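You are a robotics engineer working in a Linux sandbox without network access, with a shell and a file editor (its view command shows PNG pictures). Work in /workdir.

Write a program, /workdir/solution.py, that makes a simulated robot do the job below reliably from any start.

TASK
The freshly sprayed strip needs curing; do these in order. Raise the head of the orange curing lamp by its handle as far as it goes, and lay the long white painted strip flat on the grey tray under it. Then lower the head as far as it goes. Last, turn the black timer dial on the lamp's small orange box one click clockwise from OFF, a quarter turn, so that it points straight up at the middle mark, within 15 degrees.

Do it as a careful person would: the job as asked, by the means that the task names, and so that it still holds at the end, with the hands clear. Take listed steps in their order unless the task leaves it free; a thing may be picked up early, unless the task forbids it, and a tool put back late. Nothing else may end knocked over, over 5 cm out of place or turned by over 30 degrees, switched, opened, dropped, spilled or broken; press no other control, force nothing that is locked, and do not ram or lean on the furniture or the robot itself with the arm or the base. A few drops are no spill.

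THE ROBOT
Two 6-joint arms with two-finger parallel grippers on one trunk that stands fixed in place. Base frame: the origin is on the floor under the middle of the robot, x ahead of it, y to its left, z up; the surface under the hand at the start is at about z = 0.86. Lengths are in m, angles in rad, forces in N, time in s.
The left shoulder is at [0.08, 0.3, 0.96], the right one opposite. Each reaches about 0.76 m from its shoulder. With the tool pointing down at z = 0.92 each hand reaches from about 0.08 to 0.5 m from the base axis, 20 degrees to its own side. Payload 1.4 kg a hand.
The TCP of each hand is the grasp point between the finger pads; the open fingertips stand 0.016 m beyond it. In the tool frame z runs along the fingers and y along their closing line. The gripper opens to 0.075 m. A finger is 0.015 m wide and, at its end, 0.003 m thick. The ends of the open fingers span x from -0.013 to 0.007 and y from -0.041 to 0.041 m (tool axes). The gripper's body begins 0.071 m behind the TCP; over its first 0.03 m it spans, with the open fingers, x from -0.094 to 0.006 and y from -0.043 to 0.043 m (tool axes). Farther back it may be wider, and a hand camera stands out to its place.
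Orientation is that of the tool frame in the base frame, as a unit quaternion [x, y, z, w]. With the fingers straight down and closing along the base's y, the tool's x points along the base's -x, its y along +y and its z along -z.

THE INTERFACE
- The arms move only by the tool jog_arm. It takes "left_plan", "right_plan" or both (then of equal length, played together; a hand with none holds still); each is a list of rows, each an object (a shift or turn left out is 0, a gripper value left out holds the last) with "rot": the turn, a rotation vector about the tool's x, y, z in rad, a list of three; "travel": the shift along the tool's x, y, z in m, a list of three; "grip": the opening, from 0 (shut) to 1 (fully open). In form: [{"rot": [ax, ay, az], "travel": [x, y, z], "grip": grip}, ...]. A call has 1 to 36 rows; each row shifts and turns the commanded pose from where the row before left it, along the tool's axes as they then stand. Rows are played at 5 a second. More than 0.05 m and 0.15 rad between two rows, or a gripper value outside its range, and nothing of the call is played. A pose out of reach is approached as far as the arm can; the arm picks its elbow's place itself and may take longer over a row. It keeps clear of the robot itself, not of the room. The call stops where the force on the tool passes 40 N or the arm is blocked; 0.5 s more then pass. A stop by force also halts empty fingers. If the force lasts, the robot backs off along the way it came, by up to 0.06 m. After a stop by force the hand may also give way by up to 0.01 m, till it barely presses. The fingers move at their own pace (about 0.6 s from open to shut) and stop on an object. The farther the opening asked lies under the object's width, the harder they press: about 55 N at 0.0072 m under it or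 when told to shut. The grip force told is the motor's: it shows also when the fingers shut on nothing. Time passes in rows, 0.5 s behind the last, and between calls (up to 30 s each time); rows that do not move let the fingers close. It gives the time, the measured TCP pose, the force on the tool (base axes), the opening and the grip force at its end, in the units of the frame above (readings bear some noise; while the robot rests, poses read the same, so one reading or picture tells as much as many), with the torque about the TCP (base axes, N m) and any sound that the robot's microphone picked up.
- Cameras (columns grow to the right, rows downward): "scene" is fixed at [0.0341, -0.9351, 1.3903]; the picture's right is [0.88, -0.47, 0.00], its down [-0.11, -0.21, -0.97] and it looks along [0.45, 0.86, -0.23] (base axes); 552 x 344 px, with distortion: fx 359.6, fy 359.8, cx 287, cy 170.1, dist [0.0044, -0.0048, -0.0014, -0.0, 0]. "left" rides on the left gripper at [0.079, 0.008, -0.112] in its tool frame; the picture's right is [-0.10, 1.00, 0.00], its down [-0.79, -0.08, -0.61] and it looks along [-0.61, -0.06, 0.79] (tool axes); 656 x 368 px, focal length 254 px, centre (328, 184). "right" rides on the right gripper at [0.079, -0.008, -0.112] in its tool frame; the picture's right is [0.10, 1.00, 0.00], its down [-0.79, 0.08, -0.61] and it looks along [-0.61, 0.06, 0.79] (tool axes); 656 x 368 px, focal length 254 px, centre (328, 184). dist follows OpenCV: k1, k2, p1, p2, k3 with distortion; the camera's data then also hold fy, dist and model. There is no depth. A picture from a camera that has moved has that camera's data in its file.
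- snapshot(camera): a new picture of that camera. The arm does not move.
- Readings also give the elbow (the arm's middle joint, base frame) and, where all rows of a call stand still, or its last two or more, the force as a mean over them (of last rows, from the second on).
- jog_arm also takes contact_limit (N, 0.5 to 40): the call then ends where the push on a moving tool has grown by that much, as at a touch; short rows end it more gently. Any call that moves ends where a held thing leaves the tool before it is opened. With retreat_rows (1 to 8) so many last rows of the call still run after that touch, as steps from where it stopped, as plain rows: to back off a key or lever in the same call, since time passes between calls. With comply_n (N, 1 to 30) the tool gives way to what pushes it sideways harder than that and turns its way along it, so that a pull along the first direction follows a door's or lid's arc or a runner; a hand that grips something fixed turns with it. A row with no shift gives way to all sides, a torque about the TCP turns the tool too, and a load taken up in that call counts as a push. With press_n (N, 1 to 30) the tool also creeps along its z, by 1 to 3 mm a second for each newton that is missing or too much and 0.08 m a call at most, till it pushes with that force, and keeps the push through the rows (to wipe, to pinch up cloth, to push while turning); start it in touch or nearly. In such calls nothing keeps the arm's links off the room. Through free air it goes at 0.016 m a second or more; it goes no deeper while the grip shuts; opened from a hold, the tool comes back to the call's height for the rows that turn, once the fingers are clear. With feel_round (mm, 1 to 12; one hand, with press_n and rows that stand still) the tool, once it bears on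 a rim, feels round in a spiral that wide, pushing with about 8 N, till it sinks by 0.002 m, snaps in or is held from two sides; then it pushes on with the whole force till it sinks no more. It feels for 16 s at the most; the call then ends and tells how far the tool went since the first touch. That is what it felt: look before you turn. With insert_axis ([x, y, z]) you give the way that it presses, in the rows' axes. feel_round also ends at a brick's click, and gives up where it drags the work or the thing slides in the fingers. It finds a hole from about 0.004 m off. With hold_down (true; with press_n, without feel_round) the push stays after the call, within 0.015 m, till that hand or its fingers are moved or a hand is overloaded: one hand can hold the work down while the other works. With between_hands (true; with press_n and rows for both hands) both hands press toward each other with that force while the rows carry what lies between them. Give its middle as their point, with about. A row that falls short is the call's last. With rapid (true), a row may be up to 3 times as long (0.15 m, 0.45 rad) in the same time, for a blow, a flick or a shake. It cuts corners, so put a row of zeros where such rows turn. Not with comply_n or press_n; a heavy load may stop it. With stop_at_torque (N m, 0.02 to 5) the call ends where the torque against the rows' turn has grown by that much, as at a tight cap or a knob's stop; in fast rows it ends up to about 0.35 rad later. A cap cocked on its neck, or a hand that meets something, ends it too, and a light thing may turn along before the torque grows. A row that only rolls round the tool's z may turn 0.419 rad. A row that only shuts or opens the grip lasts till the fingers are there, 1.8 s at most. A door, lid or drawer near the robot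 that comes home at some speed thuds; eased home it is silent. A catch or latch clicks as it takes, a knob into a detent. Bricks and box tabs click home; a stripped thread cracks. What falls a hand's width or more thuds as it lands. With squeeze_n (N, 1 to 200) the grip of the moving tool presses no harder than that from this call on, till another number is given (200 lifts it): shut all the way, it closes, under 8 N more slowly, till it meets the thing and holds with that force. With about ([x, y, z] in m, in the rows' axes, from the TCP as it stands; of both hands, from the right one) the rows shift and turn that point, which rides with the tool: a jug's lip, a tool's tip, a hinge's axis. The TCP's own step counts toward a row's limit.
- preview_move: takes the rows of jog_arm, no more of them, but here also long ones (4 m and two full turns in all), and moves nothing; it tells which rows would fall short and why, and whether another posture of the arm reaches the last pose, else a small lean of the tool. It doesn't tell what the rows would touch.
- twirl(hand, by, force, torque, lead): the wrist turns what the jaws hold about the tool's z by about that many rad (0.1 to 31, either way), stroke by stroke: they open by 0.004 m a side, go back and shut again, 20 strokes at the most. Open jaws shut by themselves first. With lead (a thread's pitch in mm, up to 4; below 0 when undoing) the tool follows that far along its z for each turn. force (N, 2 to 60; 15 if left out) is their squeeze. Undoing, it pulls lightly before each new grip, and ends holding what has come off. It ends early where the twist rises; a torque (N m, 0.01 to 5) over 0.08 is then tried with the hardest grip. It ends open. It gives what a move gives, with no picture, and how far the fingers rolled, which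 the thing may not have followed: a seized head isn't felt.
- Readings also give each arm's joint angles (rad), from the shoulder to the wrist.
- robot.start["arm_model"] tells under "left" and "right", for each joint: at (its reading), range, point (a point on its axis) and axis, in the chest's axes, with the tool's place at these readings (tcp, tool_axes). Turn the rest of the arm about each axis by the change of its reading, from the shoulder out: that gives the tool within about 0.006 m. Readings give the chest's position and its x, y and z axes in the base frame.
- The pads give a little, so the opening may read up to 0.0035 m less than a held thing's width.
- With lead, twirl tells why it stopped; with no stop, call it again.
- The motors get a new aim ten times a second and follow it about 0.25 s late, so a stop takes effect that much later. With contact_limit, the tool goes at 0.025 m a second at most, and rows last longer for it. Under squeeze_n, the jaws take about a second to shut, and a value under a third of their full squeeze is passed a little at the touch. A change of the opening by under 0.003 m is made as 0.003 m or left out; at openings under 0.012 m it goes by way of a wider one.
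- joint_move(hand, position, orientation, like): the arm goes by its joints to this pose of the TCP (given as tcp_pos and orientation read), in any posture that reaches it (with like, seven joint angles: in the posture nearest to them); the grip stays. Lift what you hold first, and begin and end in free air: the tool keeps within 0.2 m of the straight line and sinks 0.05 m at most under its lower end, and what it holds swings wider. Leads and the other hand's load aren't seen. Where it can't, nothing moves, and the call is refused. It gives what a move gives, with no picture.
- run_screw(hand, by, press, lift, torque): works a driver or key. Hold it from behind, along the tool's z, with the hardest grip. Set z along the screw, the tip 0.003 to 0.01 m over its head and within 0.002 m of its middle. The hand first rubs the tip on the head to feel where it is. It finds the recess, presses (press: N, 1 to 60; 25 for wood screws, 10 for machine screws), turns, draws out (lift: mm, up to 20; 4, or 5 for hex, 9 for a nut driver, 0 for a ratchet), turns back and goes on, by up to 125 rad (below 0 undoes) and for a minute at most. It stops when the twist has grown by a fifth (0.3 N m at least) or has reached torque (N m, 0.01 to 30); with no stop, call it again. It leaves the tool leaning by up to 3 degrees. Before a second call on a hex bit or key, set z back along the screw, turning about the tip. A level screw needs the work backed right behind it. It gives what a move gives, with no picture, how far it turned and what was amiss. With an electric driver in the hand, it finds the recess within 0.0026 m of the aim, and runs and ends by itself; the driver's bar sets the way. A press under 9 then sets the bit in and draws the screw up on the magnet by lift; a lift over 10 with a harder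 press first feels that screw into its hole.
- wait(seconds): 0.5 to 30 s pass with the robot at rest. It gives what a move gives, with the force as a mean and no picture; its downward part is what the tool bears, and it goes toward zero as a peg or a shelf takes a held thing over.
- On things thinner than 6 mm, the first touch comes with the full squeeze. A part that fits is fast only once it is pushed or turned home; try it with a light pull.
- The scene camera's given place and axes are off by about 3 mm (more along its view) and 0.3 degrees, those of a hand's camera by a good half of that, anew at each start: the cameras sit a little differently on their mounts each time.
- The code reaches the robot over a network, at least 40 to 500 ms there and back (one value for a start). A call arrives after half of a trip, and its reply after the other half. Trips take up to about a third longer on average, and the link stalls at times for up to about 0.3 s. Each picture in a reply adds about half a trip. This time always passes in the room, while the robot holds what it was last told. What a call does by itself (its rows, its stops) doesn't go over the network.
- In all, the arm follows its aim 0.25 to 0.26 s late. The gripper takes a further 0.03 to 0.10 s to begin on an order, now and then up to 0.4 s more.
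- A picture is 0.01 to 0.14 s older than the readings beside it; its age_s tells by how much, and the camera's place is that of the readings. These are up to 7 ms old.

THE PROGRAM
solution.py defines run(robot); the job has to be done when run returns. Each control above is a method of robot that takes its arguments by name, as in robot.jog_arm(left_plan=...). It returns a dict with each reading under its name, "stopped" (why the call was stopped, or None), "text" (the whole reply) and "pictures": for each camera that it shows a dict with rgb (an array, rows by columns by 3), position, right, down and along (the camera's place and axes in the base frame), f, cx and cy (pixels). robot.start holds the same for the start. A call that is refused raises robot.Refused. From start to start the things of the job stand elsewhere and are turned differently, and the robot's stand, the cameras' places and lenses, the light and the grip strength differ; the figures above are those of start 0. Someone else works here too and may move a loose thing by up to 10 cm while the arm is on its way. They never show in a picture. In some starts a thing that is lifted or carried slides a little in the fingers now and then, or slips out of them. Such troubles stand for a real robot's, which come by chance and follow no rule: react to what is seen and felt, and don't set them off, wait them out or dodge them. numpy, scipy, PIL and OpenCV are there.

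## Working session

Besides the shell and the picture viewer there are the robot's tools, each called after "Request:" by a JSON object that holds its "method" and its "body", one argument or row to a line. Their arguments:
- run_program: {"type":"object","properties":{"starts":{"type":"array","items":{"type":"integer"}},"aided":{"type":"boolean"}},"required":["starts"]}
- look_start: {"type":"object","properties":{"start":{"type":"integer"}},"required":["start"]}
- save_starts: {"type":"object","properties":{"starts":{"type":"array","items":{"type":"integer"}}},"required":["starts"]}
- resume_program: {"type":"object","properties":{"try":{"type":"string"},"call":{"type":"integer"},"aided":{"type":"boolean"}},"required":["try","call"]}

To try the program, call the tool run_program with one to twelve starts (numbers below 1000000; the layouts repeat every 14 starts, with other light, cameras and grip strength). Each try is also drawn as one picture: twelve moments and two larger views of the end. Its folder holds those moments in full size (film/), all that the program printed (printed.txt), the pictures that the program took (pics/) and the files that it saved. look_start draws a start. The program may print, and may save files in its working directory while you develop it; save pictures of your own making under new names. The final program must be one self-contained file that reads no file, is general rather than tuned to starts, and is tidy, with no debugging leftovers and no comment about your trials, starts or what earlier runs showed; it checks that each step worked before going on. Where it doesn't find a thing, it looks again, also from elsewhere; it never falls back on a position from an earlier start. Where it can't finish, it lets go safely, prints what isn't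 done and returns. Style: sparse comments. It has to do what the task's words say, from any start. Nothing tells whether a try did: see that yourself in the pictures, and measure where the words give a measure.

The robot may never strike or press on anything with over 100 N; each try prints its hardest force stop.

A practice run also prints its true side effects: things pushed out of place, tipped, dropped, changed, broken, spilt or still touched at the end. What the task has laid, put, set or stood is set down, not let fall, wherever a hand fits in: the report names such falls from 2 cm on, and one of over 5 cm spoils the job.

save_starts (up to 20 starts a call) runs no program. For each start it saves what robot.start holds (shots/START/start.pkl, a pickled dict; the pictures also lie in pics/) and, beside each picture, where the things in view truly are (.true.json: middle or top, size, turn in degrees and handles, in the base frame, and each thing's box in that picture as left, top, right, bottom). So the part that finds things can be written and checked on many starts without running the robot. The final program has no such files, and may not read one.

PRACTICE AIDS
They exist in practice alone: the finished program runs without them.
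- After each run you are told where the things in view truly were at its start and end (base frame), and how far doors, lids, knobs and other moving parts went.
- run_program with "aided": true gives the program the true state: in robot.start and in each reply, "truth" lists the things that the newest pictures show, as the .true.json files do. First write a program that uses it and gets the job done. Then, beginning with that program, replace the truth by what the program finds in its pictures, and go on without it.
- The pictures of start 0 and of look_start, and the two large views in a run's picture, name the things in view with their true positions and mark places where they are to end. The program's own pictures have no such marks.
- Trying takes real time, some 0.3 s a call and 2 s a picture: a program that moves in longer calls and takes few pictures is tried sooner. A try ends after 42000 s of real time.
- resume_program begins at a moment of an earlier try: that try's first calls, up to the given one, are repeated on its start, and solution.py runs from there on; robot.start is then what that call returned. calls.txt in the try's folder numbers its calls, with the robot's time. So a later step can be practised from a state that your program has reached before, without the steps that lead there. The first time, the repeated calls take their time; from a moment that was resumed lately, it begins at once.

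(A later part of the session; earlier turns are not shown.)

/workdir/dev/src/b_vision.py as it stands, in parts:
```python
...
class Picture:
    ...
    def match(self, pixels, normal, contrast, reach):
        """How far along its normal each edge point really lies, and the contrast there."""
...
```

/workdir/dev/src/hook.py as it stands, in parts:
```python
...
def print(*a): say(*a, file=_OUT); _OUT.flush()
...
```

```bash
cd /workdir/dev; sed -n 420,480p src/d_job.py; cat src/b_vision.py
```

```text
        arm = self.left
        arm.grip(OPENING)
        for back, turn in ((.05, 90), (.08, 70), (.035, 80), (.12, 90)):
            arm.travel(dial_grip(turn, back))
            picture = arm.look()
            angle = picture.pointer() if picture.fit("lamp", least=.5) else None
            if angle is not None:
                return angle
            self.find_lamp()
        raise Unfinished("the timer's pointer was not seen")

    def set_timer(self):
        arm = self.left
        for _ in range(4):
            angle = self.read_dial()
            if abs(angle - 90) < 8:
                return arm.park()
            # Near the robot the wrist cannot roll all the way back; the closing jaws make up for it.
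            angle += min(range(15), key=lambda turn: turn / 15 + peril(arm.slack(dial_grip(angle + turn, .03))))
            arm.grip(.036)
            arm.travel(dial_grip(angle, .03))
            arm.look().fit("lamp", 10, .5)
            arm.settle(dial_grip(angle, .03), .002, .003)
            arm.nudge(dial_grip(angle), step=.008)
            arm.settle(dial_grip(angle), .002, .003)
            arm.grip(0)
            if .006 < arm.opening() < .02:
                arm.move(dial_grip(np.linspace(angle, 90, 19)[1:]))
                arm.settle(dial_grip(90), .003, .004)
            arm.grip(.036)
            arm.shift((-.04, 0, 0), step=.012)
        raise Unfinished("the timer does not point at the middle mark")

    def let_go(self):
        for arm in (self.left, self.right):
            with suppress(self.robot.Refused):
                if arm.hold is not None:
                    self.set_down(arm)
                arm.grip(OPENING)
                arm.steer([arm.aim @ frame((0, 0, -.04))], step=.012)
                if self.belief.knows("lamp"):
                    arm.park()


def run(robot):
    job = Job(robot)
    steps = [("find the lamp", job.survey),
             ("raise the lamp head", lambda: job.move_head(0, RAISING)),
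             ("lay the strip on the tray", job.lay_strip),
             ("lower the lamp head", lambda: job.move_head(HEAD_TRAVEL, LOWERING)),
             ("set the timer", job.set_timer)]
    try:
        while steps:
            steps[0][1]()
            steps.pop(0)
    except (Unfinished, robot.Refused, np.linalg.LinAlgError) as reason:
        job.let_go()
        print(f"Stopped: {reason}. Not done: {', '.join(name for name, _ in steps)}.")
def line(a, b, outward, contrast, step=.006):
    """Points along an edge, each with its tangent, its outward side and the contrast to expect
    from outside to inside, as weights on brightness, warmth and redness."""
    a, b = np.array(a, float), np.array(b, float)
    length, tangent = norm(b - a), unit(b - a)
    spots = np.linspace(.003, length - .003, int(np.clip(length / step, 4, 30)))
    return np.array([[a + s * tangent, tangent, outward, contrast] for s in spots])


def border(box, contrast):
    """The four edges of a flat box, or of a box's top."""
    i, j = (1, 2) if box[0, 0] == box[1, 0] else (0, 1)
    edges = []
    for across, along in ((i, j), (j, i)):
        for end in (0, 1):
            a, b = box[1].copy(), box[1].copy()
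            a[across] = b[across] = box[end, across]
            a[along] = box[0, along]
            edges.append(line(a, b, np.eye(3)[across] * (2 * end - 1), contrast))
    return edges


def outline(box, eye, contrast):
    facing = [eye < box[0], eye > box[1]]
    edges = []
    for along, i, j in ((0, 1, 2), (1, 0, 2), (2, 0, 1)):
        for end_i, end_j in np.ndindex(2, 2):
            a, outward = box[0].copy(), np.zeros(3)
            a[i], a[j] = box[end_i, i], box[end_j, j]
            outward[i], outward[j] = 2 * end_i - 1, 2 * end_j - 1
            b = a.copy()
            b[along] = box[1, along]
            if facing[end_i][i] != facing[end_j][j] and b[2] > LABEL[1, 2]:
                edges.append(line(a, b, outward, contrast, .012))
    return edges


def edges_of(part, eye):
    if part == "lamp":
        edges = border(LABEL, (0, 2, 0)) + border(TRAY, (.1, -4, 0))
        if eye[0] < TIMER[0, 0] - .03:
            edges += border(PANEL, (1, -2, -4)) + border(DISPLAY, (0, 0, -5))
        return edges + outline(COLUMN, eye, (0, -6, 0))
    if part == "head":
        return outline(HEAD, eye, (-.5, 0, 4))
    if part == "strip":
        return border(STRIP + PAINT * UP, (2, -1.5, 0))
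    if part == "mixer":
        return [line((0, 0, 0), (.3, 0, 0), (0, -1, 0), (0, -3, 0)),
                line((0, 0, 0), (0, .2, 0), (-1, 0, 0), (0, -3, 0))]
    if part == "bench":
        return [line((0, y, 0), (0, y + .3, 0), (-1, 0, 0), (2, 0, 0)) for y in (-.2, .1, .4)]
    fingers = [((-.01364, .0375, .006), (-.03369, .0375, -.025), (0, -1, 0)),
               ((.008, .03903, .012), (.008, .04341, -.012), (0, 1, 0)),
               ((.008, .04703, -.022), (.008, .05621, -.044), (0, 1, 0))]
    return [line(*np.multiply(edge, (1, side, 1)), (-1, 0, 0), .003)
            for edge in fingers for side in (1, -1)]


def finger_hulls(opening):
    tip = [[.008, 0, .017], [-.008, 0, .017], [.008, .003, .017]]
    waist = [[.009, .006, -.018], [-.03, 0, -.018], [.008, 0, -.018]]
    root = [[.009, .024, -.052]] + [[x, y, -.07] for x in (.008, -.07) for y in (0, .024)]
    return [(np.array(hull) + [0, opening / 2, 0]) * [1, side, 1]
            for hull in (tip + waist, waist + root) for side in (1, -1)]


def sample(image, pixels):
    grid = np.clip(pixels, -9, 9999).reshape(-1, pixels.shape[-2], 2).astype(np.float32)
    values = cv2.remap(image, grid, None, cv2.INTER_LINEAR, borderMode=cv2.BORDER_REPLICATE)
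    return values.reshape(*pixels.shape[:-1], -1)


class Picture:
    """A hand camera's picture; fitting a part to it updates the belief."""

    def __init__(self, arm, shot):
        self.arm, self.belief, self.reading = arm, arm.belief, arm.reading()
        self.focal, self.centre = shot["f"], np.array([shot["cx"], shot["cy"]]) - .5
        axes = np.transpose([shot["right"], shot["down"], shot["along"]])
        self.mount = inv(self.reading) @ frame(shot["position"], rotvec_of(axes))
        self.rgb = cv2.GaussianBlur(np.asarray(shot["rgb"], np.float32), (0, 0), .7)
        red, green, blue = np.log(self.rgb + 8).transpose(2, 0, 1)
        self.features = np.dstack([(red + green + blue) / 3, red - blue, red - green])
        self.hidden = self.gripper_mask(arm.opening())
        self.belief.reset("play", 0, np.array([2.4, .8, .5, .5, 1, 1, .3, .3, .3]) / 1000)

    def gripper_mask(self, opening):
        body = corners(np.array([[-.094, -.044, -.101], [.008, .044, -.07]]))
        rail = corners(np.array([[-.01, -.037, -.075], [.008, .024, -.062]])) + [0, opening / 2, 0]
        mask = np.zeros(self.rgb.shape[:2], np.uint8)
        for hull in finger_hulls(opening) + [body, rail * [1, self.arm.sign, 1]]:
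            pixels = self.pixels(apply(inv(self.mount), hull)).round().astype(np.int32)
            cv2.fillConvexPoly(mask, cv2.convexHull(pixels), 1)
        mask = cv2.dilate(mask, np.ones((15, 15), np.uint8))
        mask[:3] = mask[-3:] = mask[:, :3] = mask[:, -3:] = 1
        return mask.astype(np.float32)

    def pixels(self, points):
        return points[..., :2] / np.maximum(points[..., 2:], 1e-3) * self.focal + self.centre

    def camera(self, part="lamp", x=None):
        """The camera's pose in the frame of a part."""
        x = self.belief.x if x is None else x
        error = x[..., self.belief.slots[self.arm.side + " camera"]]
        camera = frame(error[..., :3]) @ self.mount @ frame(rotvec=error[..., 3:])
        if part == "fingers":
            return camera
        camera = self.arm.actual(self.reading, x) @ camera
        return camera if part == "lamp" else inv(self.belief.pose(part, x)) @ camera

    def project(self, points, part="lamp", x=None):
        return self.pixels(apply(inv(self.camera(part, x)), points))

    def visible(self, points, part="lamp", x=None):
        if part == "fingers":
            return np.ones(len(points), bool)
        seen = apply(inv(self.camera(part, x)), points)
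        clear = (seen[:, 2] > .03) & (sample(self.hidden, self.pixels(seen)[:, None]).ravel() < .5)
        solids = self.belief.solids()
        screens = [("lamp", solids[name]) for name in ("timer", "dial", "column")]
        if part != "mixer":
            screens += [("lamp", solids[name]) for name in ("console", "mixer")]
        screens += [("head", HEAD), ("head", HANDLE)]
        if part != "strip" and self.belief.knows("strip"):
            screens.append(("strip", STRIP))
        for owner, box in screens:
            camera = self.camera(owner, x)
            rays = seen @ camera[:3, :3].T + 1e-12
            limits = (box + [[.001], [-.001]] - place_of(camera))[:, None] / rays
            enter, leave = limits.min(0).max(1), limits.max(0).min(1)
            clear &= (enter > leave) | (enter < 0) | (enter > 1 - .004 / norm(rays, axis=1))
        return clear

    def expected(self, part, x):
        """Visible edge points of a part, their normals in the picture, contrasts, and how many
        of them share each one's edge."""
        edges = edges_of(part, place_of(self.camera(part, x)))
        owner = np.repeat(np.arange(len(edges)), [len(edge) for edge in edges])
        edges = np.concatenate(edges)
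        keep = self.visible(edges[:, 0], part, x)
        points, tangent, outward, contrast = edges[keep].transpose(1, 0, 2)
        pixels = self.project(points, part, x)
        normal = unit(self.project(points + 1e-4 * tangent, part, x) - pixels)[:, ::-1] * [1, -1]
        away = self.project(points + 1e-4 * outward, part, x) - pixels
        normal *= np.sign(dot(away, normal))[:, None]
        return points, normal, contrast, np.bincount(owner[keep], minlength=1)[owner[keep]]

    def linearise(self, points, normal, part, x):
        pixels = self.project(points, part, np.vstack([x, x + 1e-5 * np.eye(len(x))]))
        return pixels[0], dot(pixels[1:] - pixels[0], normal).T / 1e-5

    def search(self, part, limit):
        """Annealed random search for the state under which the part's edges show best."""
        prior = x = self.belief.x
        points, normal, _, _ = self.expected(part, x)
        if len(points) < 10:
            return x
        root = np.linalg.cholesky(self.belief.cov)
        slopes = self.linearise(points, normal, part, x)[1] @ root / np.sqrt(len(points))
        _, spread, ways = np.linalg.svd(slopes, full_matrices=False)
        spread, ways = np.maximum(spread[:6], 1e-6), ways[:6] @ root.T
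        ways *= np.minimum(1.3, limit / spread)[:, None]
        tries = RANDOM.normal(size=(1200, 6))
        for reach in (7, 7, 6, 5, 4, 4, 3, 3, 2, 2):
            if reach > min(spread[0], limit) + 1:
                continue
            points, normal, contrast, peers = self.expected(part, x)
            if len(points) < 10:
                break
            smooth = cv2.GaussianBlur(self.features, (0, 0), reach / 2.5)
            pixels = self.project(points, part, prior + tries @ ways)
            step = sample(smooth, pixels - reach * normal) - sample(smooth, pixels + reach * normal)
            shown = np.tanh(np.maximum(dot(step, contrast), 0))
            shown *= 1 - sample(self.hidden, pixels)[..., 0]
            score = np.average(shown, 1, peers ** -.5) - .004 * dot(tries, tries)
            elite = tries[np.argsort(-score)[:40]]
            x = prior + elite[0] @ ways
            scatter = .35 * np.cov(elite.T) + 1e-4 * np.eye(6)
            jitter = RANDOM.multivariate_normal(np.zeros(6), scatter, 600)
            tries = np.vstack([elite[0], elite[RANDOM.integers(0, 40, 600)] + jitter])
        return x

    def match(self, pixels, normal, contrast, reach):
        """How far along its normal each edge point really lies, and the contrast there."""
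        offsets = np.arange(-reach - 3, reach + 3.1, .5)
        scan = pixels[:, None] + offsets[:, None] * normal[:, None]
        scans = np.array([scan + side * normal[:, None, ::-1] * [1, -1] for side in (-1.5, 0, 1.5)])
        profile = dot(sample(self.features, scans).mean(0), contrast[:, None])
        colour = sample(self.rgb, scans).mean(0)
        step = profile[:, 3:-9] - profile[:, 9:-3]
        rows = np.arange(len(pixels))
        at = np.argmax(step * (1 - .3 * (offsets[6:-6] / reach) ** 2), 1) + 6
        strength = step[rows, at - 6]
        change = colour[rows, at + 5] - colour[rows, at - 5]
        slope = np.gradient(dot(colour, change[:, None]), axis=1)
        at += np.argmax(slope[rows[:, None], at[:, None] + np.arange(-3, 4)], 1) - 3
        a, b, c = (slope[rows, at + k] for k in (-1, 0, 1))
        peak = np.clip(.5 * (a - c) / np.minimum(a - 2 * b + c, -1e-6), -1, 1)
        return offsets[at] + .5 * peak, strength

    def fit(self, part, limit=40, least=.65):
        """Fit a part, searching about `limit` pixels around; keep the fit only if it is good."""
        prior, information = self.belief.x, inv(self.belief.cov)
        faintest = .15 if part == "strip" else .25
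        x = self.search(part, limit)
        for reach in (5, 4, 3, 2, 2):
            points, normal, contrast, peers = self.expected(part, x)
            if len(points) < 15:
                return False
            pixels, slopes = self.linearise(points, normal, part, x)
            offset, strength = self.match(pixels, normal, contrast, reach)
            offset -= GLARE if part == "strip" else 0
            change = np.zeros(len(x))
            for _ in range(5):
                miss = offset - slopes @ change
                weight = (strength > faintest) / (.09 + .03 * peers) / (1 + (4 * miss / reach) ** 2) ** 2
                total = information + slopes.T @ (slopes * weight[:, None])
                pull = slopes.T @ (weight * offset) - information @ (x - prior)
                change = np.linalg.solve(total, pull)
            x = x + change
        depth = apply(inv(self.camera(part, x)), points)[:, 2]
        agree = (strength > faintest) & (np.abs(miss) < .8 + .0005 * self.focal / depth)
        surprise = (x - prior) @ information @ (x - prior)
        shares = 1 / np.maximum(peers, 8) if part in ("strip", "mixer") else None
        if np.average(agree, weights=shares) < least or surprise > 45:
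            return False
        cov = inv(total)
        self.belief.x, self.belief.cov = x, (cov + cov.T) / 2
        return True

    def find_lamp(self, bench_height):
        """Start from the yellow warning label on the tray's front edge."""
        _, warmth, redness = self.features.transpose(2, 0, 1)
        yellow = ((warmth - 2 * redness > .5) & (self.hidden < .5)).astype(np.uint8)
        yellow = cv2.morphologyEx(yellow, cv2.MORPH_CLOSE, np.ones((5, 5), np.uint8))
        blobs = cv2.findContours(yellow, cv2.RETR_EXTERNAL, cv2.CHAIN_APPROX_NONE)[0]
        camera, before = self.reading @ self.mount, self.belief.saved()
        for blob in sorted(blobs, key=cv2.contourArea, reverse=True)[:6]:
            rays = vec(*((blob[:, 0] - self.centre) / self.focal).T, 1) @ camera[:3, :3].T
            spots = place_of(camera) + rays * (bench_height + .015 - camera[2, 3]) / rays[:, 2:]
            middle, size, angle = cv2.minAreaRect(spots[:, :2].astype(np.float32))
            if not (.08 < max(size) < .2 and .008 < min(size) < .06):
                continue
            yaw = np.radians((angle + 90 * (size[0] > size[1]) + 90) % 180 - 90)
            origin = frame((*middle, bench_height), yaw * UP) @ frame((-LABEL[:, 0].mean(), 0, 0))
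            self.belief.reset("lamp", (*place_of(origin), yaw), (.1, .1, .01, .3))
            if self.fit("lamp", 12):
                return True
        self.belief.x, self.belief.cov = before
        return False

    def strip_candidate(self, floor, slope=0):
        """The best match of the strip's outline in a view from above, if it lay on the plane that
        has this height and slope at the tray's front edge."""
        cell, reach = .003, 140
        plane = frame((TRAY[0, 0], 0, floor), (0, -slope, 0))
        centre = inv(plane) @ self.camera() @ [0, 0, .2, 1]
        steps = np.arange(-reach, reach + 1) * cell
        ground, top = (apply(plane, vec(centre[0] + steps, centre[1] + steps[:, None], height))
                       for height in (0, 2 * STRIP[1, 2]))
        seen = np.concatenate([self.visible(chunk) for chunk in np.array_split(top.reshape(-1, 3), 4)])
        features, seen = sample(self.features, self.project(top)), seen.reshape(top.shape[:2])
        white = (features[..., 0] > np.percentile(self.features[..., 0], 70)) & (features[..., 1] < .13)
        on_tray, height = distance(ground * [1, 1, 0], TRAY) <= 0, ground[..., 2] / TRAY[1, 2]
        allowed = ((on_tray == (height > .999)) & (np.abs(height - .5) < .65)
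                   & (ground[..., 0] > self.belief["bench"] - .02))
        layers = np.dstack([features @ [2, -1.5, 0], seen, seen * (white - .6), allowed]).astype(np.float32)
        half_length, half_width = np.round(STRIP[1, :2] / cell).astype(int)
        best = (-np.inf, None)
        for angle in range(-90, 90, 3):
            turn = cv2.getRotationMatrix2D((reach, reach), angle, 1)
            pale, seen, white, allowed = cv2.split(cv2.warpAffine(layers, turn, layers.shape[:2]))
            sides = []
            for axis, half, span in ((0, half_width, (2 * half_length, 1)),
                                     (1, half_length, (1, 2 * half_width))):
                for way in (1, -1):
                    step = np.roll(pale, 2 * way, axis) - np.roll(pale, -2 * way, axis)
                    known = np.roll(seen, 2, axis) * np.roll(seen, -2, axis)
                    edge = cv2.blur(known * (np.clip(step / .6, 0, 1) - .4), span)
                    sides.append(np.roll(edge, -way * half, axis))
            allowed *= cv2.blur(white, (2 * half_length, 2 * half_width)) > .05
            score = 1.5 * np.minimum(*sides[:2]) + .25 * sum(sides) - (allowed < .5)
            row, column = np.unravel_index(score.argmax(), score.shape)
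            if score[row, column] > best[0]:
                spot = centre[:2] + cell * (cv2.invertAffineTransform(turn) @ [column, row, 1] - reach)
                yaw, middle = np.radians(angle), (plane @ [*spot, STRIP[1, 2], 1])[:3]
                best = (score[row, column], (*middle, yaw, -slope * np.sin(yaw), -slope * np.cos(yaw)))
        return best

    def find_strip(self):
        """Look for it lying flat, then for it propped on the tray's edge."""
        before, tray = self.belief.saved(), TRAY[1, 2]
        for planes in ([(0, 0), (tray, 0)], [(tray, .17), (tray, .27), (tray, .37)]):
            for score, pose in sorted((self.strip_candidate(*plane) for plane in planes), reverse=True):
                self.belief.reset("strip", pose, (.04, .04, .0005, .2, .005, .003))
                if pose[2] < tray + STRIP[1, 2] - 1e-6 and tray_gap(self.belief.pose("strip")) < .005:
                    self.belief.loosen("strip", (0, 0, .004, 0, .12, .04))
                if score > .3 and self.fit("strip", 4, .75):
                    return True
            self.belief.x, self.belief.cov = (part.copy() for part in before)
        return False

    def shows_both_ends(self):
        ends = vec(STRIP[:, :1], np.linspace(-.025, .025, 6), STRIP[1, 2]).reshape(-1, 3)
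        return self.visible(ends, "strip").reshape(2, -1).sum(1).min() >= 3

    def pointer(self):
        """The angle of the dial's white line in degrees, clockwise from OFF; None if unseen."""
        angles = np.radians(np.arange(-60, 240, 1.5))[:, None, None, None]
        shifts = vec(0, *np.mgrid[-3:3.1:.5, -3:3.1:.5].reshape(2, -1, 1, 1)) / 1000
        along, across = np.linspace(.002, .014, 9), np.array([[-.0035], [0], [.0035]])
        spots = DIAL_FACE + shifts + vec(0, along * np.cos(angles) - across * np.sin(angles),
                                         along * np.sin(angles) + across * np.cos(angles))
        if not self.visible(spots[::20, 0, 1, -1]).all():
            return None
        shine = sample(self.features, self.project(spots).reshape(len(angles), -1, 2))[..., 0]
        shine = shine.reshape(spots.shape[:-1])
        ridge = shine[:, :, 1] - np.maximum(shine[:, :, 0], shine[:, :, 2])
        score = (ridge.mean(-1) - ridge.std(-1)).max(1)
        return np.degrees(angles.ravel()[score.argmax()]) if score.max() > .25 else None
```

```bash
cd /workdir/dev; cat src/hook.py src/x4.py src/x7.py; cat summ.py ed.py build.py; ls /workdir /workdir/runs | tail -40
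```

```text
# ---- development hook
import pickle, time
np.set_printoptions(precision=1, suppress=True, linewidth=170)
_OUT = open('dev.txt', 'w'); say = print
def print(*a): say(*a, file=_OUT); _OUT.flush()
LOG = []; PICS = []; VERB = 1
def TRUTH(rep): return {t['name']: t for t in rep.get('truth') or []}
_play = Arm.play
def play(self, rows, **o):
    aim = self.aim
    r = _play(self, rows, **o)
    now = self.reading()
    LOG.append(dict(side=self.side, aim=aim, rep={k: v for k, v in self.reply.items() if k != 'pictures'}, o=o))
    if VERB or not r:
        print(' ', self.side[0], 't%.1f' % self.reply['time_s'], 'n%d' % len(rows), 'at', place_of(self.pose()) * 1000, 'lag', (place_of(now) - place_of(aim)) * 1000,
              np.degrees(rotvec_of(now @ inv(aim))), 'F', np.array(self.reply[self.side+'_contact_force']), 'w%.1f' % (self.opening() * 1000), (self.reply['stopped'] or '')[:75], self.reply.get('sound') or '')
    return r
Arm.play = play
_init = Picture.__init__
def init(self, arm, shot):
    _init(self, arm, shot); self.dbg = []
    PICS.append((self, dict(side=arm.side, rep={k: v for k, v in arm.reply.items() if k != 'pictures'}, pic=shot, x=self.belief.x.copy(), cov=self.belief.cov.copy(), slots=self.belief.slots)))
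Picture.__init__ = init
_fit = Picture.fit
def fit(self, part, *a, **k):
    n = len(self.dbg); r = _fit(self, part, *a, **k)
    d = self.dbg[-1] if len(self.dbg) > n else None
    v = self.belief[part] if part in self.belief.slots else self.belief[self.arm.side + ' camera'][:3]
    print('    pic', len(PICS) - 1, part, 'OK' if r else 'FAIL', d and 'q%.2f n%d s%.0f' % (d[2].mean(), len(d[2]), d[3]), v[:3] * 1000, np.degrees(v[3:]))
    return r
Picture.fit = fit
def dump():
    for p, d in PICS: d['dbg'] = p.dbg
    pickle.dump(dict(log=LOG, pics=[d for _, d in PICS]), open('log.pkl', 'wb'))
for nm in('find_strip','take_strip','carry_strip','push_strip','shove_strip','free_strip','plan_carry','plan_route','move_head','set_timer','read_dial','set_down','heave'):
    def wrap(f,nm=nm):
        def g(self,*a,**k):
            print('>>',nm);r=f(self,*a,**k)
            if nm=='plan_carry' and r: print('   hold',place_of(r[1])*1000,'tilt %.0f'%np.degrees(np.arccos(-r[1][2,2])),'goal',place_of(r[2])*1000,np.degrees(rotvec_of(r[2])))
            if nm=='read_dial': print('   dial',r)
            if nm=='take_strip' and r is None: print('   TAKE FAILED')
            return r
        return g
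    setattr(Job,nm,wrap(getattr(Job,nm)))
_run=run
def run(robot):
    try: _run(robot)
    finally: dump()
for nm in('find_strip','take_strip','carry_strip','push_strip','shove_strip','free_strip','plan_carry','plan_route','move_head','set_timer','read_dial','set_down','heave'):
    def wrap(f,nm=nm):
        def g(self,*a,**k):
            print('>>',nm);r=f(self,*a,**k)
            if nm=='plan_carry' and r: print('   hold',place_of(r[1])*1000,'tilt %.0f'%np.degrees(np.arccos(-r[1][2,2])),'goal',place_of(r[2])*1000,np.degrees(rotvec_of(r[2])))
            if nm=='read_dial': print('   dial',r)
            if nm=='take_strip' and r is None: print('   TAKE FAILED')
            return r
        return g
    setattr(Job,nm,wrap(getattr(Job,nm)))
def truth(job):
    t=TRUTH(job.robot.snapshot(camera='scene'));s=t.get('sprayed toe strip');o=t.get('curing tray')
    if s and o: print('   TRUE',(np.array(s['centre'])-[*o['top'][:2],.86])*1000,s['yaw'],s['tilt'],'EST',job.belief['strip'][:3]*1000,np.degrees(job.belief['strip'][3:]))
def run(robot):
    job=Job(robot)
    try:
        job.survey();job.move_head(0,RAISING);job.find_strip()
        while job.belief['strip'][1]>.3: job.advance_strip();job.find_strip()
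        X=job.belief['lamp'][0]
        while not job.on_tray():
            plan=job.plan_carry(job.right)
            job.carry_strip(job.right,plan[0],plan[1],frame((0,-.07 if X>.61 else .04,0))@plan[2]);job.find_strip();truth(job)
        job.push_strip();job.find_strip();truth(job)
        job.lay_strip();truth(job)
        job.centre_strip(-.03);job.find_strip();truth(job)
        job.lay_strip();truth(job)
    except Unfinished as e: print('Stopped',e);truth(job)
    finally: dump()
import sys,glob,re
for f in sorted(glob.glob(f'/workdir/runs/{sys.argv[1]}_start*/dev.txt')):
    if len(sys.argv)>2 and f.split('/')[3].split('start')[1] not in sys.argv[2:]: continue
    out=[];last=None
    for l in open(f):
        l=re.sub(r'\s+',' ',l).strip()
        if l.startswith('>>'):
            n=l[3:]
            if n in('heave',): out.append('h')
            elif n in('push_strip','shove_strip','free_strip','read_dial','move_head'): out.append(n.split('_')[0].upper())
            elif n=='find_strip': last='f'
        elif l.startswith('hold'):
            m=re.match(r'hold \[ ?(\S+).*tilt (\d+)',l);out.append('carry(%.0f,%s)'%(float(m[1]),m[2]))
        elif 'TAKE FAILED' in l: out.append('TAKEFAIL')
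        elif l.startswith('dial'): out.append('%.0f'%float(l.split()[1]))
        elif l.startswith('Stopped'): out.append(l)
        elif l.startswith('pic'):
            w=l.split()
            if w[3]=='FAIL' and w[4]!='None' and int(w[1])>5: out.append('!%s:%s %s %s'%(w[1],w[2],w[4],w[6]))
            elif w[2]=='strip' and w[3]=='OK' and last=='f':
                v=[float(x) for x in re.findall(r'-?\d+\.\d*',l[l.index('['):])];out.append('[%s: %.0f %.0f %.0f %.0f°]'%(w[1],*v[:4]));last=None
        elif re.match(r'[lr] t',l):
            m=re.search(r'w\d+\.\d (.+)',l)
            if m and 'force on' not in m[1][:40] and len(m[1])>3: out.append('<'+m[1][:32]+'>')
    print(f.split('/')[3][4:],' '.join(out))
def sub(f,a,b,n=1):
    p='/workdir/dev/src/'+f+'.py';s=open(p).read()
    assert s.count(a)==n,(f,a,s.count(a))
    open(p,'w').write(s.replace(a,b))
def cut(f,a,b,new):
    p='/workdir/dev/src/'+f+'.py';s=open(p).read()
    assert s.count(a)==1,(f,a,s.count(a))
    i=s.index(a);j=s.index(b,i+1)
    open(p,'w').write(s[:i]+new+s[j:])
import sys
d='/workdir/dev/src/'
mode=sys.argv[1]
s=''.join(open(d+n+'.py').read() for n in('a_base','b_vision','c_arm','d_job'))
if mode!='final':
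    k="        surprise = (x - prior) @ information @ (x - prior)\n"
    assert k in s
    s=s.replace(k,k+"        self.dbg.append((part, pixels, agree, surprise))\n")
    s+=open(d+'hook.py').read()+open(d+mode+'.py').read()
open('/workdir/solution.py','w').write(s)
compile(s,'solution.py','exec')
007_start23
007_start3
007_start37
008_start12
009_start11
009_start2
010_start1
010_start12
011_start2
012_start2
013_start11
013_start9
014_start0
014_start1
014_start10
014_start11
014_start12
014_start2
014_start3
014_start4
014_start5
014_start6
014_start7
014_start8
015_start2
016_start12
016_start13
016_start3
016_start4
016_start7
016_start8
017_start1
017_start2
017_start6
018_start1
018_start2
018_start6
019_start10
019_start5
019_start9
```

```bash
cd /workdir/runs; for d in 016_start13 016_start7 014_start4; do echo == $d; awk '/>> push_strip/{p=1} />> find_strip/{p=0} p' $d/dev.txt | grep -v "pic " | cut -c1-150; done
```

```text
== 016_start13
>> push_strip
  r t189.1 n3 at [-355.1  -25.8  228.2] lag [-1.3 -0.2 -0.2] [0.1 0.4 0.1] F [ 1.1 -1.7  1.8] w75.1  
  r t191.7 n10 at [-179.9   -1.2   94.9] lag [-5.2  0.1 -2.8] [-0.7  0.3  0.2] F [-4.7 -0.2 -1.4] w75.1  
  r t194.1 n3 at [-177.2   -0.9   53.2] lag [-0.5  1.5  5.3] [-0.3 -0.4  0.3] F [-1.7  0.8  1.2] w75.1  
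  r t195.1 n2 at [-176.9   -2.4   37.5] lag [-0.6  1.7  5.1] [-0.2 -0.4  0.2] F [-0.5  1.   2.6] w75.1  
  r t196.4 n4 at [-161.3   -3.2   33.4] lag [-3.2  1.   0.8] [ 0.  -0.2 -0.3] F [-3.6  0.1 -0.2] w75.1  
  r t197.8 n4 at [-143.8   -3.    35. ] lag [-6.6  0.4 -1.8] [-0.1  0.4 -0.4] F [-5.9 -0.4 -1. ] w75.1  
  r t199.2 n4 at [-123.1   -3.6   36.8] lag [-7.3 -0.6 -2.6] [-0.   1.2 -0.2] F [-5.3 -0.6 -0.3] w75.1  
  r t200.6 n4 at [-106.1   -1.3   38. ] lag [-9.2  0.6 -2.4] [-0.   1.3  0.1] F [-5.4 -0.3 -0.4] w75.1  
  r t202.0 n4 at [-85.4  -1.5  39.6] lag [-8.5  1.6 -0.5] [-0.   1.3  0.4] F [-5.7 -0.1 -0.1] w75.1  
  r t203.4 n4 at [-61.3  -1.6  48. ] lag [-1.6  2.6  9.3] [ 0.2 -0.7  0.2] F [-6.3  0.2  0.9] w75.1  
  r t204.5 n3 at [-44.4  -2.5  47.8] lag [ 4.1  2.7 19. ] [ 0.4 -2.7 -0.1] F [-6.5 -0.3  2.3] w75.1  
  r t205.5 n2 at [-62.7  -3.5  46.7] lag [ 1.7 -0.9 -6.1] [-0.   0.3  0.2] F [ 3.9  0.6 -0.7] w75.1  
  r t206.5 n2 at [-65.6  -4.1  70.8] lag [ -2.9  -0.6 -10.7] [-0.1  1.  -0. ] F [-0.7 -1.2 -3.2] w75.1  
  r t210.3 n12 at [-351.5  -25.   222.7] lag [ 1.   1.1 -3.5] [ 0.   0.3 -0. ] F [ 0.9 -1.5 -2.3] w75.1  
>> push_strip
  r t215.5 n3 at [-354.8  -26.4  229.2] lag [-0.7 -0.4  0.8] [ 0.3  0.2 -0. ] F [ 1.8 -2.   2.2] w75.1  
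  r t218.1 n10 at [-88.3  15.3 100.9] lag [-4.   1.1  3.2] [-0.1  0.   0.3] F [-5.8 -1.2 -2.5] w75.1  
  r t220.7 n3 at [-85.5  14.7  54.6] lag [-0.7  1.4  6.8] [-0.  -0.5  0.1] F [-0.4 -0.1  2. ] w75.1  
  r t221.6 n2 at [-84.4  13.5  38.7] lag [-0.3  1.7  7.7] [-0.  -0.8  0.1] F [0.  0.8 1.8] w75.1  
  r t223.0 n4 at [-69.3  11.9  33.9] lag [-2.3  0.4  3.8] [ 0.1 -0.6 -0.2] F [-5.1 -1.7  0.9] w75.1  
  r t224.4 n4 at [-55.8  13.6  33.1] lag [-8.3  0.6 -0.5] [-0.1  1.2 -0.1] F [-6.4 -0.5 -1.2] w75.1  
  r t225.4 n2 at [-77.   12.   33.3] lag [-1.3 -1.6 -4.7] [-0.2  0.7 -0.1] F [6.5 1.1 0.5] w75.1  
  r t226.4 n2 at [-78.7  10.8  59.9] lag [-1.8 -1.1 -8.2] [-0.2  1.2  0. ] F [-0.6 -0.9 -1.9] w75.1  
  r t229.6 n13 at [-352.6  -25.5  222. ] lag [ 0.   0.9 -3.9] [-0.1  0.3 -0. ] F [-0.8 -0.4 -3.2] w75.1  
== 016_start7
>> push_strip
  r t198.2 n3 at [-403.9  -76.9  233.4] lag [-0.3  0.2  1.1] [0.  0.4 0.5] F [ 2.1 -1.6  2.1] w75.0  
  r t200.9 n10 at [-204.4    0.3   97.3] lag [-4.7 -1.3 -0.3] [-0.6  0.4  0.4] F [-3.8 -1.3 -0.8] w75.0  
  r t203.6 n3 at [-200.9    1.5   52.9] lag [0.1 0.3 5.1] [-0.3 -0.4  0.3] F [0.3 0.3 2.3] w75.0  
  r t204.7 n2 at [-201.1    1.5   36.9] lag [-0.   0.6  4.3] [-0.2 -0.4  0.5] F [3.9 2.2 2.2] w75.0  
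  r t206.1 n4 at [-183.1    0.5   35. ] lag [-1.1 -0.   1.6] [ 0.  -0.3 -0. ] F [-5.  -1.5 -1.5] w75.0  
  r t207.6 n4 at [-166.9    2.4   36.1] lag [-4.9  1.2  0.1] [ 0.1  0.3 -0.2] F [-6.2 -0.4 -0.6] w75.0  
  r t209.1 n4 at [-145.8    1.1   37.2] lag [-6.5  1.  -0.3] [-0.1  0.7 -0.3] F [-4.3 -0.6  0.8] w75.0  
  r t210.5 n4 at [-126.2    0.8   37.7] lag [-7.2  0.7 -0.4] [-0.1  0.8 -0. ] F [-4.5 -1.  -0.8] w75.0  
  r t212.0 n4 at [-106.     2.2   37.9] lag [-6.6  1.7 -0.3] [-0.1  0.7  0.1] F [-6.4 -1.4 -0.2] w75.0  
  r t213.4 n4 at [-86.   -0.   39.7] lag [-4.9  0.5  1.6] [-0.3  0.5  0. ] F [-6.8 -1.7 -0.9] w75.0  
  r t214.9 n4 at [-70.5   2.   37.4] lag [-6.6  1.2  1.2] [-0.5  0.6  0.1] F [-13.2  -3.   -1.6] w75.0  
  r t216.4 n4 at [-43.7   1.8  47. ] lag [-0.2  2.  10.1] [ 0.2 -0.6  0.2] F [4.5 1.6 4.5] w75.0  
  r t217.4 n2 at [-65.9  -1.1  39.2] lag [ -2.4  -2.9 -12.5] [-0.3  1.   0. ] F [-7.5 -1.6 -3.2] w75.0  
  r t218.5 n2 at [-66.   -1.8  66.8] lag [-0.1 -0.7 -7.3] [-0.1  0.1 -0. ] F [ 3.4  2.  -0.2] w75.0  
  r t222.6 n13 at [-400.3  -76.6  228.1] lag [ 1.   0.7 -0.7] [-0.1 -0.1 -0.1] F [ 1.   1.5 -1.7] w75.0  
== 014_start4
>> push_strip
  r t207.9 n3 at [-353.1  -30.4  219.3] lag [-0.7  0.6 -2. ] [-0.6  0.8  0.4] F [-0.1 -2.2 -2.1] w74.9  
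  r t210.6 n10 at [-173.3    2.    94.8] lag [-6.4  2.9 -2.9] [-0.5  1.2 -0. ] F [-4.5 -0.6 -2.2] w74.9  
  r t213.4 n3 at [-168.9    1.4   48.9] lag [-1.7  2.3  1.1] [-0.3 -0.   0.3] F [2.1 1.4 1.6] w74.9  
  r t214.5 n2 at [-166.5   -1.4   39.5] lag [-0.9  1.9  2.9] [-0.6 -0.   0.3] F [1.  0.4 1.6] w74.9  
  r t216.0 n4 at [-151.2   -2.2   33.8] lag [-4.4  0.7 -1. ] [-0.6  0.3  0.1] F [-2.6  0.5  0.1] w74.9  
  r t217.5 n4 at [-131.4   -1.3   36.4] lag [-7.7  0.4 -2.3] [-0.4  1.3  0.1] F [-5.7 -0.5 -0.2] w74.9  
  r t219.0 n4 at [-110.8    0.3   35.7] lag [-9.9  1.6 -4.3] [-0.4  1.9  0.1] F [-5.4  0.3 -1.2] w74.9  
  r t220.5 n4 at [-89.5  -0.4  38.3] lag [-10.4   2.2  -3.8] [-0.5  1.6  0.5] F [-5.2 -0.1 -0.3] w74.9  
  r t221.9 n4 at [-63.9   0.5  44.5] lag [-4.7  3.8  2.9] [-0.6  0.2  0.5] F [-5.9 -0.7  0.3] w74.9  
  r t223.3 n3 at [-45.   -0.7  47.3] lag [ 0.3  4.1 12.4] [-0.3 -1.3  0.5] F [-6.4 -0.2  2.7] w74.9  
  r t224.6 n3 at [-76.   -1.3  51.9] lag [-0.9 -0.6 -5.3] [-0.7  1.   0.1] F [5.1 0.2 0.9] w74.9  
  r t228.2 n12 at [-349.1  -29.9  221.4] lag [3.2 0.9 0.2] [-0.7 -0.   0.5] F [ 0.7  0.6 -0.1] w74.9  
```

```bash
cd /workdir/runs; for d in 019_start10; do echo == $d; awk '/>> shove_strip/{p=1} />> find_strip/{p=0} p' $d/dev.txt | cut -c1-150 | head -50; done
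```

```text
== 019_start10
>> shove_strip
  r t208.0 n3 at [-353.4  -28.1  228.4] lag [ 0.2 -0.6 -0.4] [0.1 0.3 0. ] F [0.1 0.5 0.5] w0.0  
  r t211.2 n13 at [ -11.1 -216.1  100.3] lag [0.5 0.4 5.8] [-0.4 -0.5 -0.1] F [-4.8  1.8 -1.5] w0.0  
    pic 22 lamp OK q0.81 n74 s7 [ 640.4 -220.8  860.6] [-0.1]
    pic 22 strip OK q1.00 n54 s2 [ -3.4 -58.9  24. ] [-89.4   0.2  -0. ]
  r t213.5 n3 at [  -8.1 -216.3   55.6] lag [ 2.3  0.1 10.9] [-0.3 -0.8 -0. ] F [-1.1  0.2  1.4] w0.0  
  r t214.5 n2 at [ -11.  -215.7   32.4] lag [1.5 1.  8.7] [-0.4 -0.7 -0.1] F [0.7 0.6 2. ] w0.0  
  r t215.9 n4 at [ -10.4 -205.4   27.1] lag [ 1.5 -5.2  1.4] [-0.5 -0.2 -0.3] F [ 3.8 -2.4  1.2] w0.0  
  r t217.5 n5 at [  -9.7 -200.7   27.9] lag [  2.3 -24.1  -5.3] [-2.6 -0.3 -2.1] F [ 7. -5. -1.] w0.0  
  r t218.7 n3 at [  -8.1 -220.4   40.6] lag [1.6 0.2 7.4] [-0.3 -1.  -0.3] F [-0.4  0.6  0.5] w0.0  
  r t219.9 n3 at [  -8.7 -220.    64.5] lag [ -0.7   0.5 -10.9] [ 0.2  1.  -0. ] F [ 3.6 -1.1 -2.4] w0.0  
  r t224.2 n15 at [-350.3  -28.9  224.5] lag [ 1.2 -0.7 -1.3] [0.1 0.5 0. ] F [1.6 0.7 0.6] w0.0  
  r t225.8 n3 at [-350.6  -28.6  225. ] lag [ 0.9 -0.5 -0.8] [0.1 0.3 0.1] F [ 0.9 -0.3 -0.1] w74.9  
>> shove_strip
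  r t233.0 n3 at [-353.6  -28.2  229.4] lag [-0.1 -0.4  0.8] [0.1 0.2 0.3] F [ 0.8 -0.6  1.3] w0.0  
  r t236.2 n13 at [ -10.5 -211.9   99.8] lag [0.9 0.1 5.2] [-0.4 -0.5 -0.4] F [-5.7  2.8 -1.8] w0.0  
    pic 24 lamp OK q0.89 n73 s5 [ 640.4 -220.9  860.6] [-0.2]
    pic 24 strip OK q1.00 n54 s1 [ -2.6 -54.   24. ] [-89.6   0.1  -0. ]
  r t238.6 n3 at [  -7.6 -212.3   50. ] lag [ 2.3 -0.6  5.2] [-0.3 -0.2 -0.2] F [-6.4  2.2  0.2] w0.0  
  r t239.6 n2 at [  -8.6 -211.6   38.1] lag [ 3.7 -0.5  8.5] [-0.3 -0.7 -0.2] F [0.4 0.6 1.7] w0.0  
  r t240.6 n2 at [ -11.5 -210.6   30.4] lag [2.  0.7 4.3] [ 0.1 -0.3 -0.2] F [-8.6  2.2 -0.1] w0.0  
  r t241.6 n2 at [ -11.2 -211.6   31.8] lag [0.7 0.9 1.4] [ 0.2  0.1 -0.2] F [-4.   1.  -0.5] w0.0  
  r t243.0 n4 at [ -10.3 -202.    27.1] lag [ 0.4 -5.6 -6.1] [-0.1  0.3 -0.3] F [ 7.3 -3.3 -0.4] w0.0  
  r t244.4 n4 at [ -10.8 -199.1   29.2] lag [ -0.4 -25.5 -11.7] [-2.8  0.5 -2.6] F [ 7.8 -5.5 -1.5] w0.0  
  r t245.6 n3 at [ -10.1 -218.6   40.3] lag [0.7 0.4 6. ] [-0.2 -0.6 -0.3] F [-7.   3.3 -0.7] w0.0  
  r t246.8 n3 at [ -11.4 -217.1   63.6] lag [ -1.4   1.5 -11.5] [0.2 1.1 0.1] F [-1.4 -0.2 -2.2] w0.0  
  r t251.2 n16 at [-349.9  -29.2  221.9] lag [ 1.6 -0.8 -3.7] [0.1 0.7 0.5] F [-0.4 -0.5 -2. ] w0.0  
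  r t252.8 n3 at [-350.3  -29.7  222.5] lag [ 1.2 -1.3 -3.1] [0.1 0.6 0.3] F [ 0.3 -0.8 -1.7] w74.9  
>> shove_strip
  r t259.6 n3 at [-353.3  -29.3  229.2] lag [ 0.1 -1.2  0.8] [0.  0.4 0.3] F [ 0.2 -1.  -0.1] w0.0  
  r t262.8 n13 at [ -11.8 -211.1   99.8] lag [-0.3  1.   5.2] [-0.4 -0.3 -0.6] F [-7.5  3.  -2.2] w0.0  
    pic 26 lamp OK q0.89 n74 s3 [ 640.4 -220.9  860.6] [-0.2]
    pic 26 strip OK q1.00 n55 s1 [ -2.9 -54.   24. ] [-89.6   0.1  -0. ]
  r t265.1 n3 at [  -9.1 -211.7   52.3] lag [ 1.  -0.1  7.5] [-0.4 -0.4 -0.4] F [-0.2 -0.1  0.5] w0.0  
  r t266.1 n2 at [  -8.9 -211.3   34.7] lag [2.2 0.2 7.5] [-0.2 -0.5 -0.4] F [ 1.1 -0.9  1.5] w0.0  
  r t267.3 n3 at [ -12.9 -202.4   21.3] lag [-0.7 -6.8 -5.7] [-0.1  0.3 -0.6] F [ 5.1 -3.2  0.2] w0.0  
  r t268.3 n2 at [ -11.  -220.7   33.5] lag [1.9 1.6 7. ] [-0.4 -0.7 -0. ] F [-6.3  2.1  0.2] w0.0  
  r t269.5 n3 at [ -12.  -220.4   58.8] lag [-1.2  0.4 -9.5] [ 0.4  1.1 -0.1] F [-1.9  0.  -1.3] w0.0  
  r t274.0 n15 at [-350.9  -28.3  220.6] lag [ 0.7  0.1 -5. ] [-0.1  0.6  0.2] F [ 0.6 -1.7 -1.3] w0.0  
  r t275.6 n3 at [-350.8  -28.4  220.8] lag [ 0.8  0.  -4.9] [-0.1  0.3  0.2] F [ 0.4  0.3 -1.9] w74.9  
>> shove_strip
  r t283.1 n3 at [-353.3  -28.7  228.4] lag [ 0.1 -0.6 -0.1] [-0.   0.2  0.1] F [-1.  -0.5 -0.7] w0.0  
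  r t286.5 n13 at [ -10.3 -212.3  101.3] lag [ 1.2 -0.2  6.6] [-0.4 -0.5 -0.4] F [-4.9  2.1  0.5] w0.0  
    pic 28 lamp OK q0.86 n74 s2 [ 640.4 -220.9  860.6] [-0.2]
    pic 28 strip OK q1.00 n54 s0 [ -3. -54.  24.] [-89.6   0.   -0.1]
  r t288.8 n3 at [  -8.5 -212.5   52.4] lag [ 1.7 -1.   7.6] [-0.3 -0.5 -0.1] F [ 7.9 -2.6  1.3] w0.0  
  r t289.8 n2 at [ -11.3 -212.    33.3] lag [ 0.6 -1.3  6.2] [-0.1 -0.2  0. ] F [ 0.1 -0.2  1.2] w0.0  
  r t291.2 n4 at [ -10.5 -201.1   25.2] lag [ 0.4 -7.1 -3.2] [-0.4  0.2 -0.2] F [ 6.4 -2.1  0. ] w0.0  
  r t292.6 n4 at [ -10.6 -198.6   27.3] lag [  0.1 -26.6 -10.7] [-2.9  0.6 -2.5] F [ 7.7 -6.3 -1.4] w0.0  
  r t293.8 n3 at [ -10.3 -219.1   39.8] lag [ 0.2 -0.5  7.3] [-0.4 -0.8 -0.2] F [-7.3  1.7 -0.9] w0.0  
```

```bash
cd /workdir/dev; cat > pushes.py <<'E'
import glob,re,sys
for f in sorted(sum((glob.glob(f'/workdir/runs/{r}_start*/dev.txt') for r in sys.argv[1:]),[])):
    L=open(f).read().split('\n');i=0
    while i<len(L):
        if L[i].startswith('>> push_strip'):
            out=[];i+=1;lamp=None
            while not L[i].startswith('>> find') and i<len(L)-1:
                l=L[i];i+=1
                if ' lamp OK' in l: lamp=re.findall(r'-?\d+\.\d*',l[l.index('['):])[0]
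                if ' strip OK' in l: out.append('S(%s)'%' '.join(re.findall(r'-?\d+\.\d*',l[l.index('['):])[:4]))
                if re.match(r'\s+r t',l):
                    v=[float(x) for x in re.findall(r'-?\d+\.\d*',l[l.index('at'):])]
                    if v[2]<56: out.append('%.0f:%.0f(%.0f,%.0f)'%(v[0],v[2],v[3],v[5]))
            for l in L[i:i+14]:
                if ' strip OK' in l: out.append('S(%s)'%' '.join(re.findall(r'-?\d+\.\d*',l[l.index('['):])[:4]));break
            print(f.split('/')[3],lamp,' '.join(out))
        i+=1
E
python3 pushes.py 014 016 019
```

```text
014_start0 640.2 S(-89.8 5.4 24.3 -91.4) -158:51(-1,4) -158:38(-3,4) -142:34(-6,0) -124:36(-8,-2) -107:36(-12,-4) -85:38(-11,-4) -66:38(-9,-3) -48:39(-8,-2) -81:43(-3,-6) S(-1.5 6. 24. -89.8)
014_start1 592.4 S(-49.3 -0.2 23.5 -91.2) -116:53(1,5) -116:36(0,3) -102:37(-2,3) -87:35(-6,-0) -68:36(-7,-2) -49:39(-6,-0) -78:47(1,-2) S(-0.9 -46.1 24. -89.8)
014_start10 640.5 S(-100.1 7.2 24.2 83.7) -175:53(-0,5) -175:38(-0,5) -158:34(-2,2) -144:35(-7,-1) -122:37(-8,-2) -105:37(-9,-2) -85:39(-8,-1) -68:38(-8,0) -49:39(-8,1) -80:44(-0,-4) S(-1.4 6.7 24. -90.2)
014_start11 690.9 S(-61.7 -20.3 23.5 78.3) -149:50(-4,3) -144:38(-3,3) -128:35(-5,0) -113:34(-10,-4) -87:36(-10,-5) -69:38(-10,-4) -50:37(-11,-5) -84:38(-3,-9) S(-2.4 -23. 24. -90.)
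014_start2 690.9 S(-106.8 14.7 24. 75.9) -194:53(0,5) -194:38(-0,5) -177:35(-2,2) -162:35(-6,-1) -141:38(-7,-1) -120:39(-5,0) -105:37(-7,-0) -85:40(-6,2) -68:38(-6,2) -49:37(-5,2) -79:40(0,-7) S(-1.2 12.1 24. -89.5)
014_start4 641.6 S(-97.4 5.5 23.9 86.8) -169:49(-2,1) -166:40(-1,3) -151:34(-4,-1) -131:36(-8,-2) -111:36(-10,-4) -90:38(-10,-4) -64:44(-5,3) -45:47(0,12) -76:52(-1,-5) S(-5.9 6.2 24. -89.6)
014_start5 690.5 S(-106.1 15.9 24. 71.6) -201:54(-1,6) -200:36(-2,4) -181:35(-1,2) -166:36(-5,0) -145:38(-6,0) -126:36(-7,-1) -104:41(-5,2) -88:38(-5,2) -70:38(-7,2) -50:38(-7,3) -83:35(-4,-14) S(-2.1 7. 23.9 -89.5)
014_start6 641.2 S(-94.6 6. 24.4 85.8) -166:52(0,4) -167:37(-0,4) -148:37(-1,3) -132:33(-6,-2) -108:39(-6,-1) -88:38(-6,-0) -71:38(-7,0) -50:38(-8,1) -80:42(0,-6) S(-4.1 6.3 24.2 -89.8)
014_start7 690. S(-54.9 -55.8 23.8 72.5)
014_start7 690.2 S(-56. -55.5 23.8 72.4) -148:54(1,6) -149:37(1,5) -130:35(-0,3) -114:35(-5,-0) -89:38(-5,0) -70:38(-6,1) -49:39(-5,2) -80:39(-1,-9) S(-0.3 -64.5 24. 87.7)
014_start8 None S(-97. 22.6 23.9 75.8) -182:56(2,8) -185:36(1,7) -167:35(-1,4) -149:35(-4,2) -128:38(-6,2) -107:39(-5,3) -89:38(-5,3) -69:39(-5,4) -50:40(-5,6) -79:46(1,-3) S(-3. 17.7 24. -89.4)
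016_start12 691.6 S(-103.5 17.4 24. 76.8) -186:54(3,6) -190:37(2,5) -172:34(-0,2) -154:35(-5,-2) -131:37(-6,-2) -108:39(-5,-1) -89:38(-5,-1) -71:39(-5,0) -50:37(-5,-0) -69:34(1,-9) S(-0.9 15.2 24. -89.7)
016_start13 643.2 S(-101.4 11.1 24. 83.3) -177:53(-0,5) -177:38(-1,5) -161:33(-3,1) -144:35(-7,-2) -123:37(-7,-3) -106:38(-9,-2) -85:40(-8,-0) -61:48(-2,9) -44:48(4,19) -63:47(2,-6) S(-16.9 10.9 23.8 -88.4)
016_start13 642.9 S(-18. 10.8 24.1 -88.8) -86:55(-1,7) -84:39(-0,8) -69:34(-2,4) -56:33(-8,-0) -77:33(-1,-5) S(-6.4 11.2 23.7 -89.9)
016_start3 642. S(-92. 4.2 24. 86.8) -159:52(3,5) -163:38(2,5) -146:36(-1,3) -130:34(-6,-2) -108:37(-8,-2) -87:38(-8,-2) -65:39(-4,-1) -50:39(-5,0) -68:39(2,-5) S(-1.3 4.7 23.8 -90.2)
016_start4 640.8 S(-96. 6.4 23.9 85.3) -167:53(1,5) -169:37(0,4) -150:35(-1,2) -133:35(-6,-1) -110:36(-6,-2) -91:38(-8,-2) -69:38(-8,-1) -48:40(-6,1) -68:40(-0,-5) S(-0.3 6.1 23.8 -90.)
016_start7 690.2 S(-107.6 18.7 23.9 71.9) -201:53(0,5) -201:37(-0,4) -183:35(-1,2) -167:36(-5,0) -146:37(-6,-0) -126:38(-7,-0) -106:38(-7,-0) -86:40(-5,2) -70:37(-7,1) -44:47(-0,10) -66:39(-2,-12) S(-2.3 11.2 23.8 -89.5)
016_start8 690.8 S(-105.6 12.8 23.9 76.1) -192:54(1,6) -193:36(0,5) -177:36(-3,3) -158:36(-4,1) -142:37(-7,-0) -120:39(-6,1) -103:38(-5,2) -85:39(-5,3) -69:37(-6,2) -48:39(-4,3) -68:34(0,-10) S(2.6 8.6 23.7 -90.3)
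019_start10 640.6 S(-103.4 -58.8 24.1 82.8) -179:52(1,4) -179:39(2,5) -166:33(-3,0) -146:36(-7,-1) -125:37(-8,-2) -106:38(-8,-2) -86:39(-6,-1) -66:38(-4,-0) -52:39(-6,1) -73:38(-1,-6) S(-3.4 -59. 23.8 -89.9)
019_start5 691. S(-106. -52.9 23.9 73.6) -198:54(-2,6) -198:37(-3,6) -177:35(-2,3) -164:35(-6,0) -144:38(-9,0) -122:38(-8,-0) -106:39(-8,1) -86:38(-8,1) -68:38(-8,2) -49:39(-7,3) -72:36(-2,-8) S(-0.9 -58.9 23.8 -89.5)
019_start9 591.4 S(-46.7 44.9 24.1 -90.7) -112:54(1,6) -113:37(1,5) -99:34(-1,2) -86:35(-5,-1) -68:36(-7,-2) -50:38(-8,-2) -70:34(1,-8) S(-3.3 45.2 23.9 -89.8)
```

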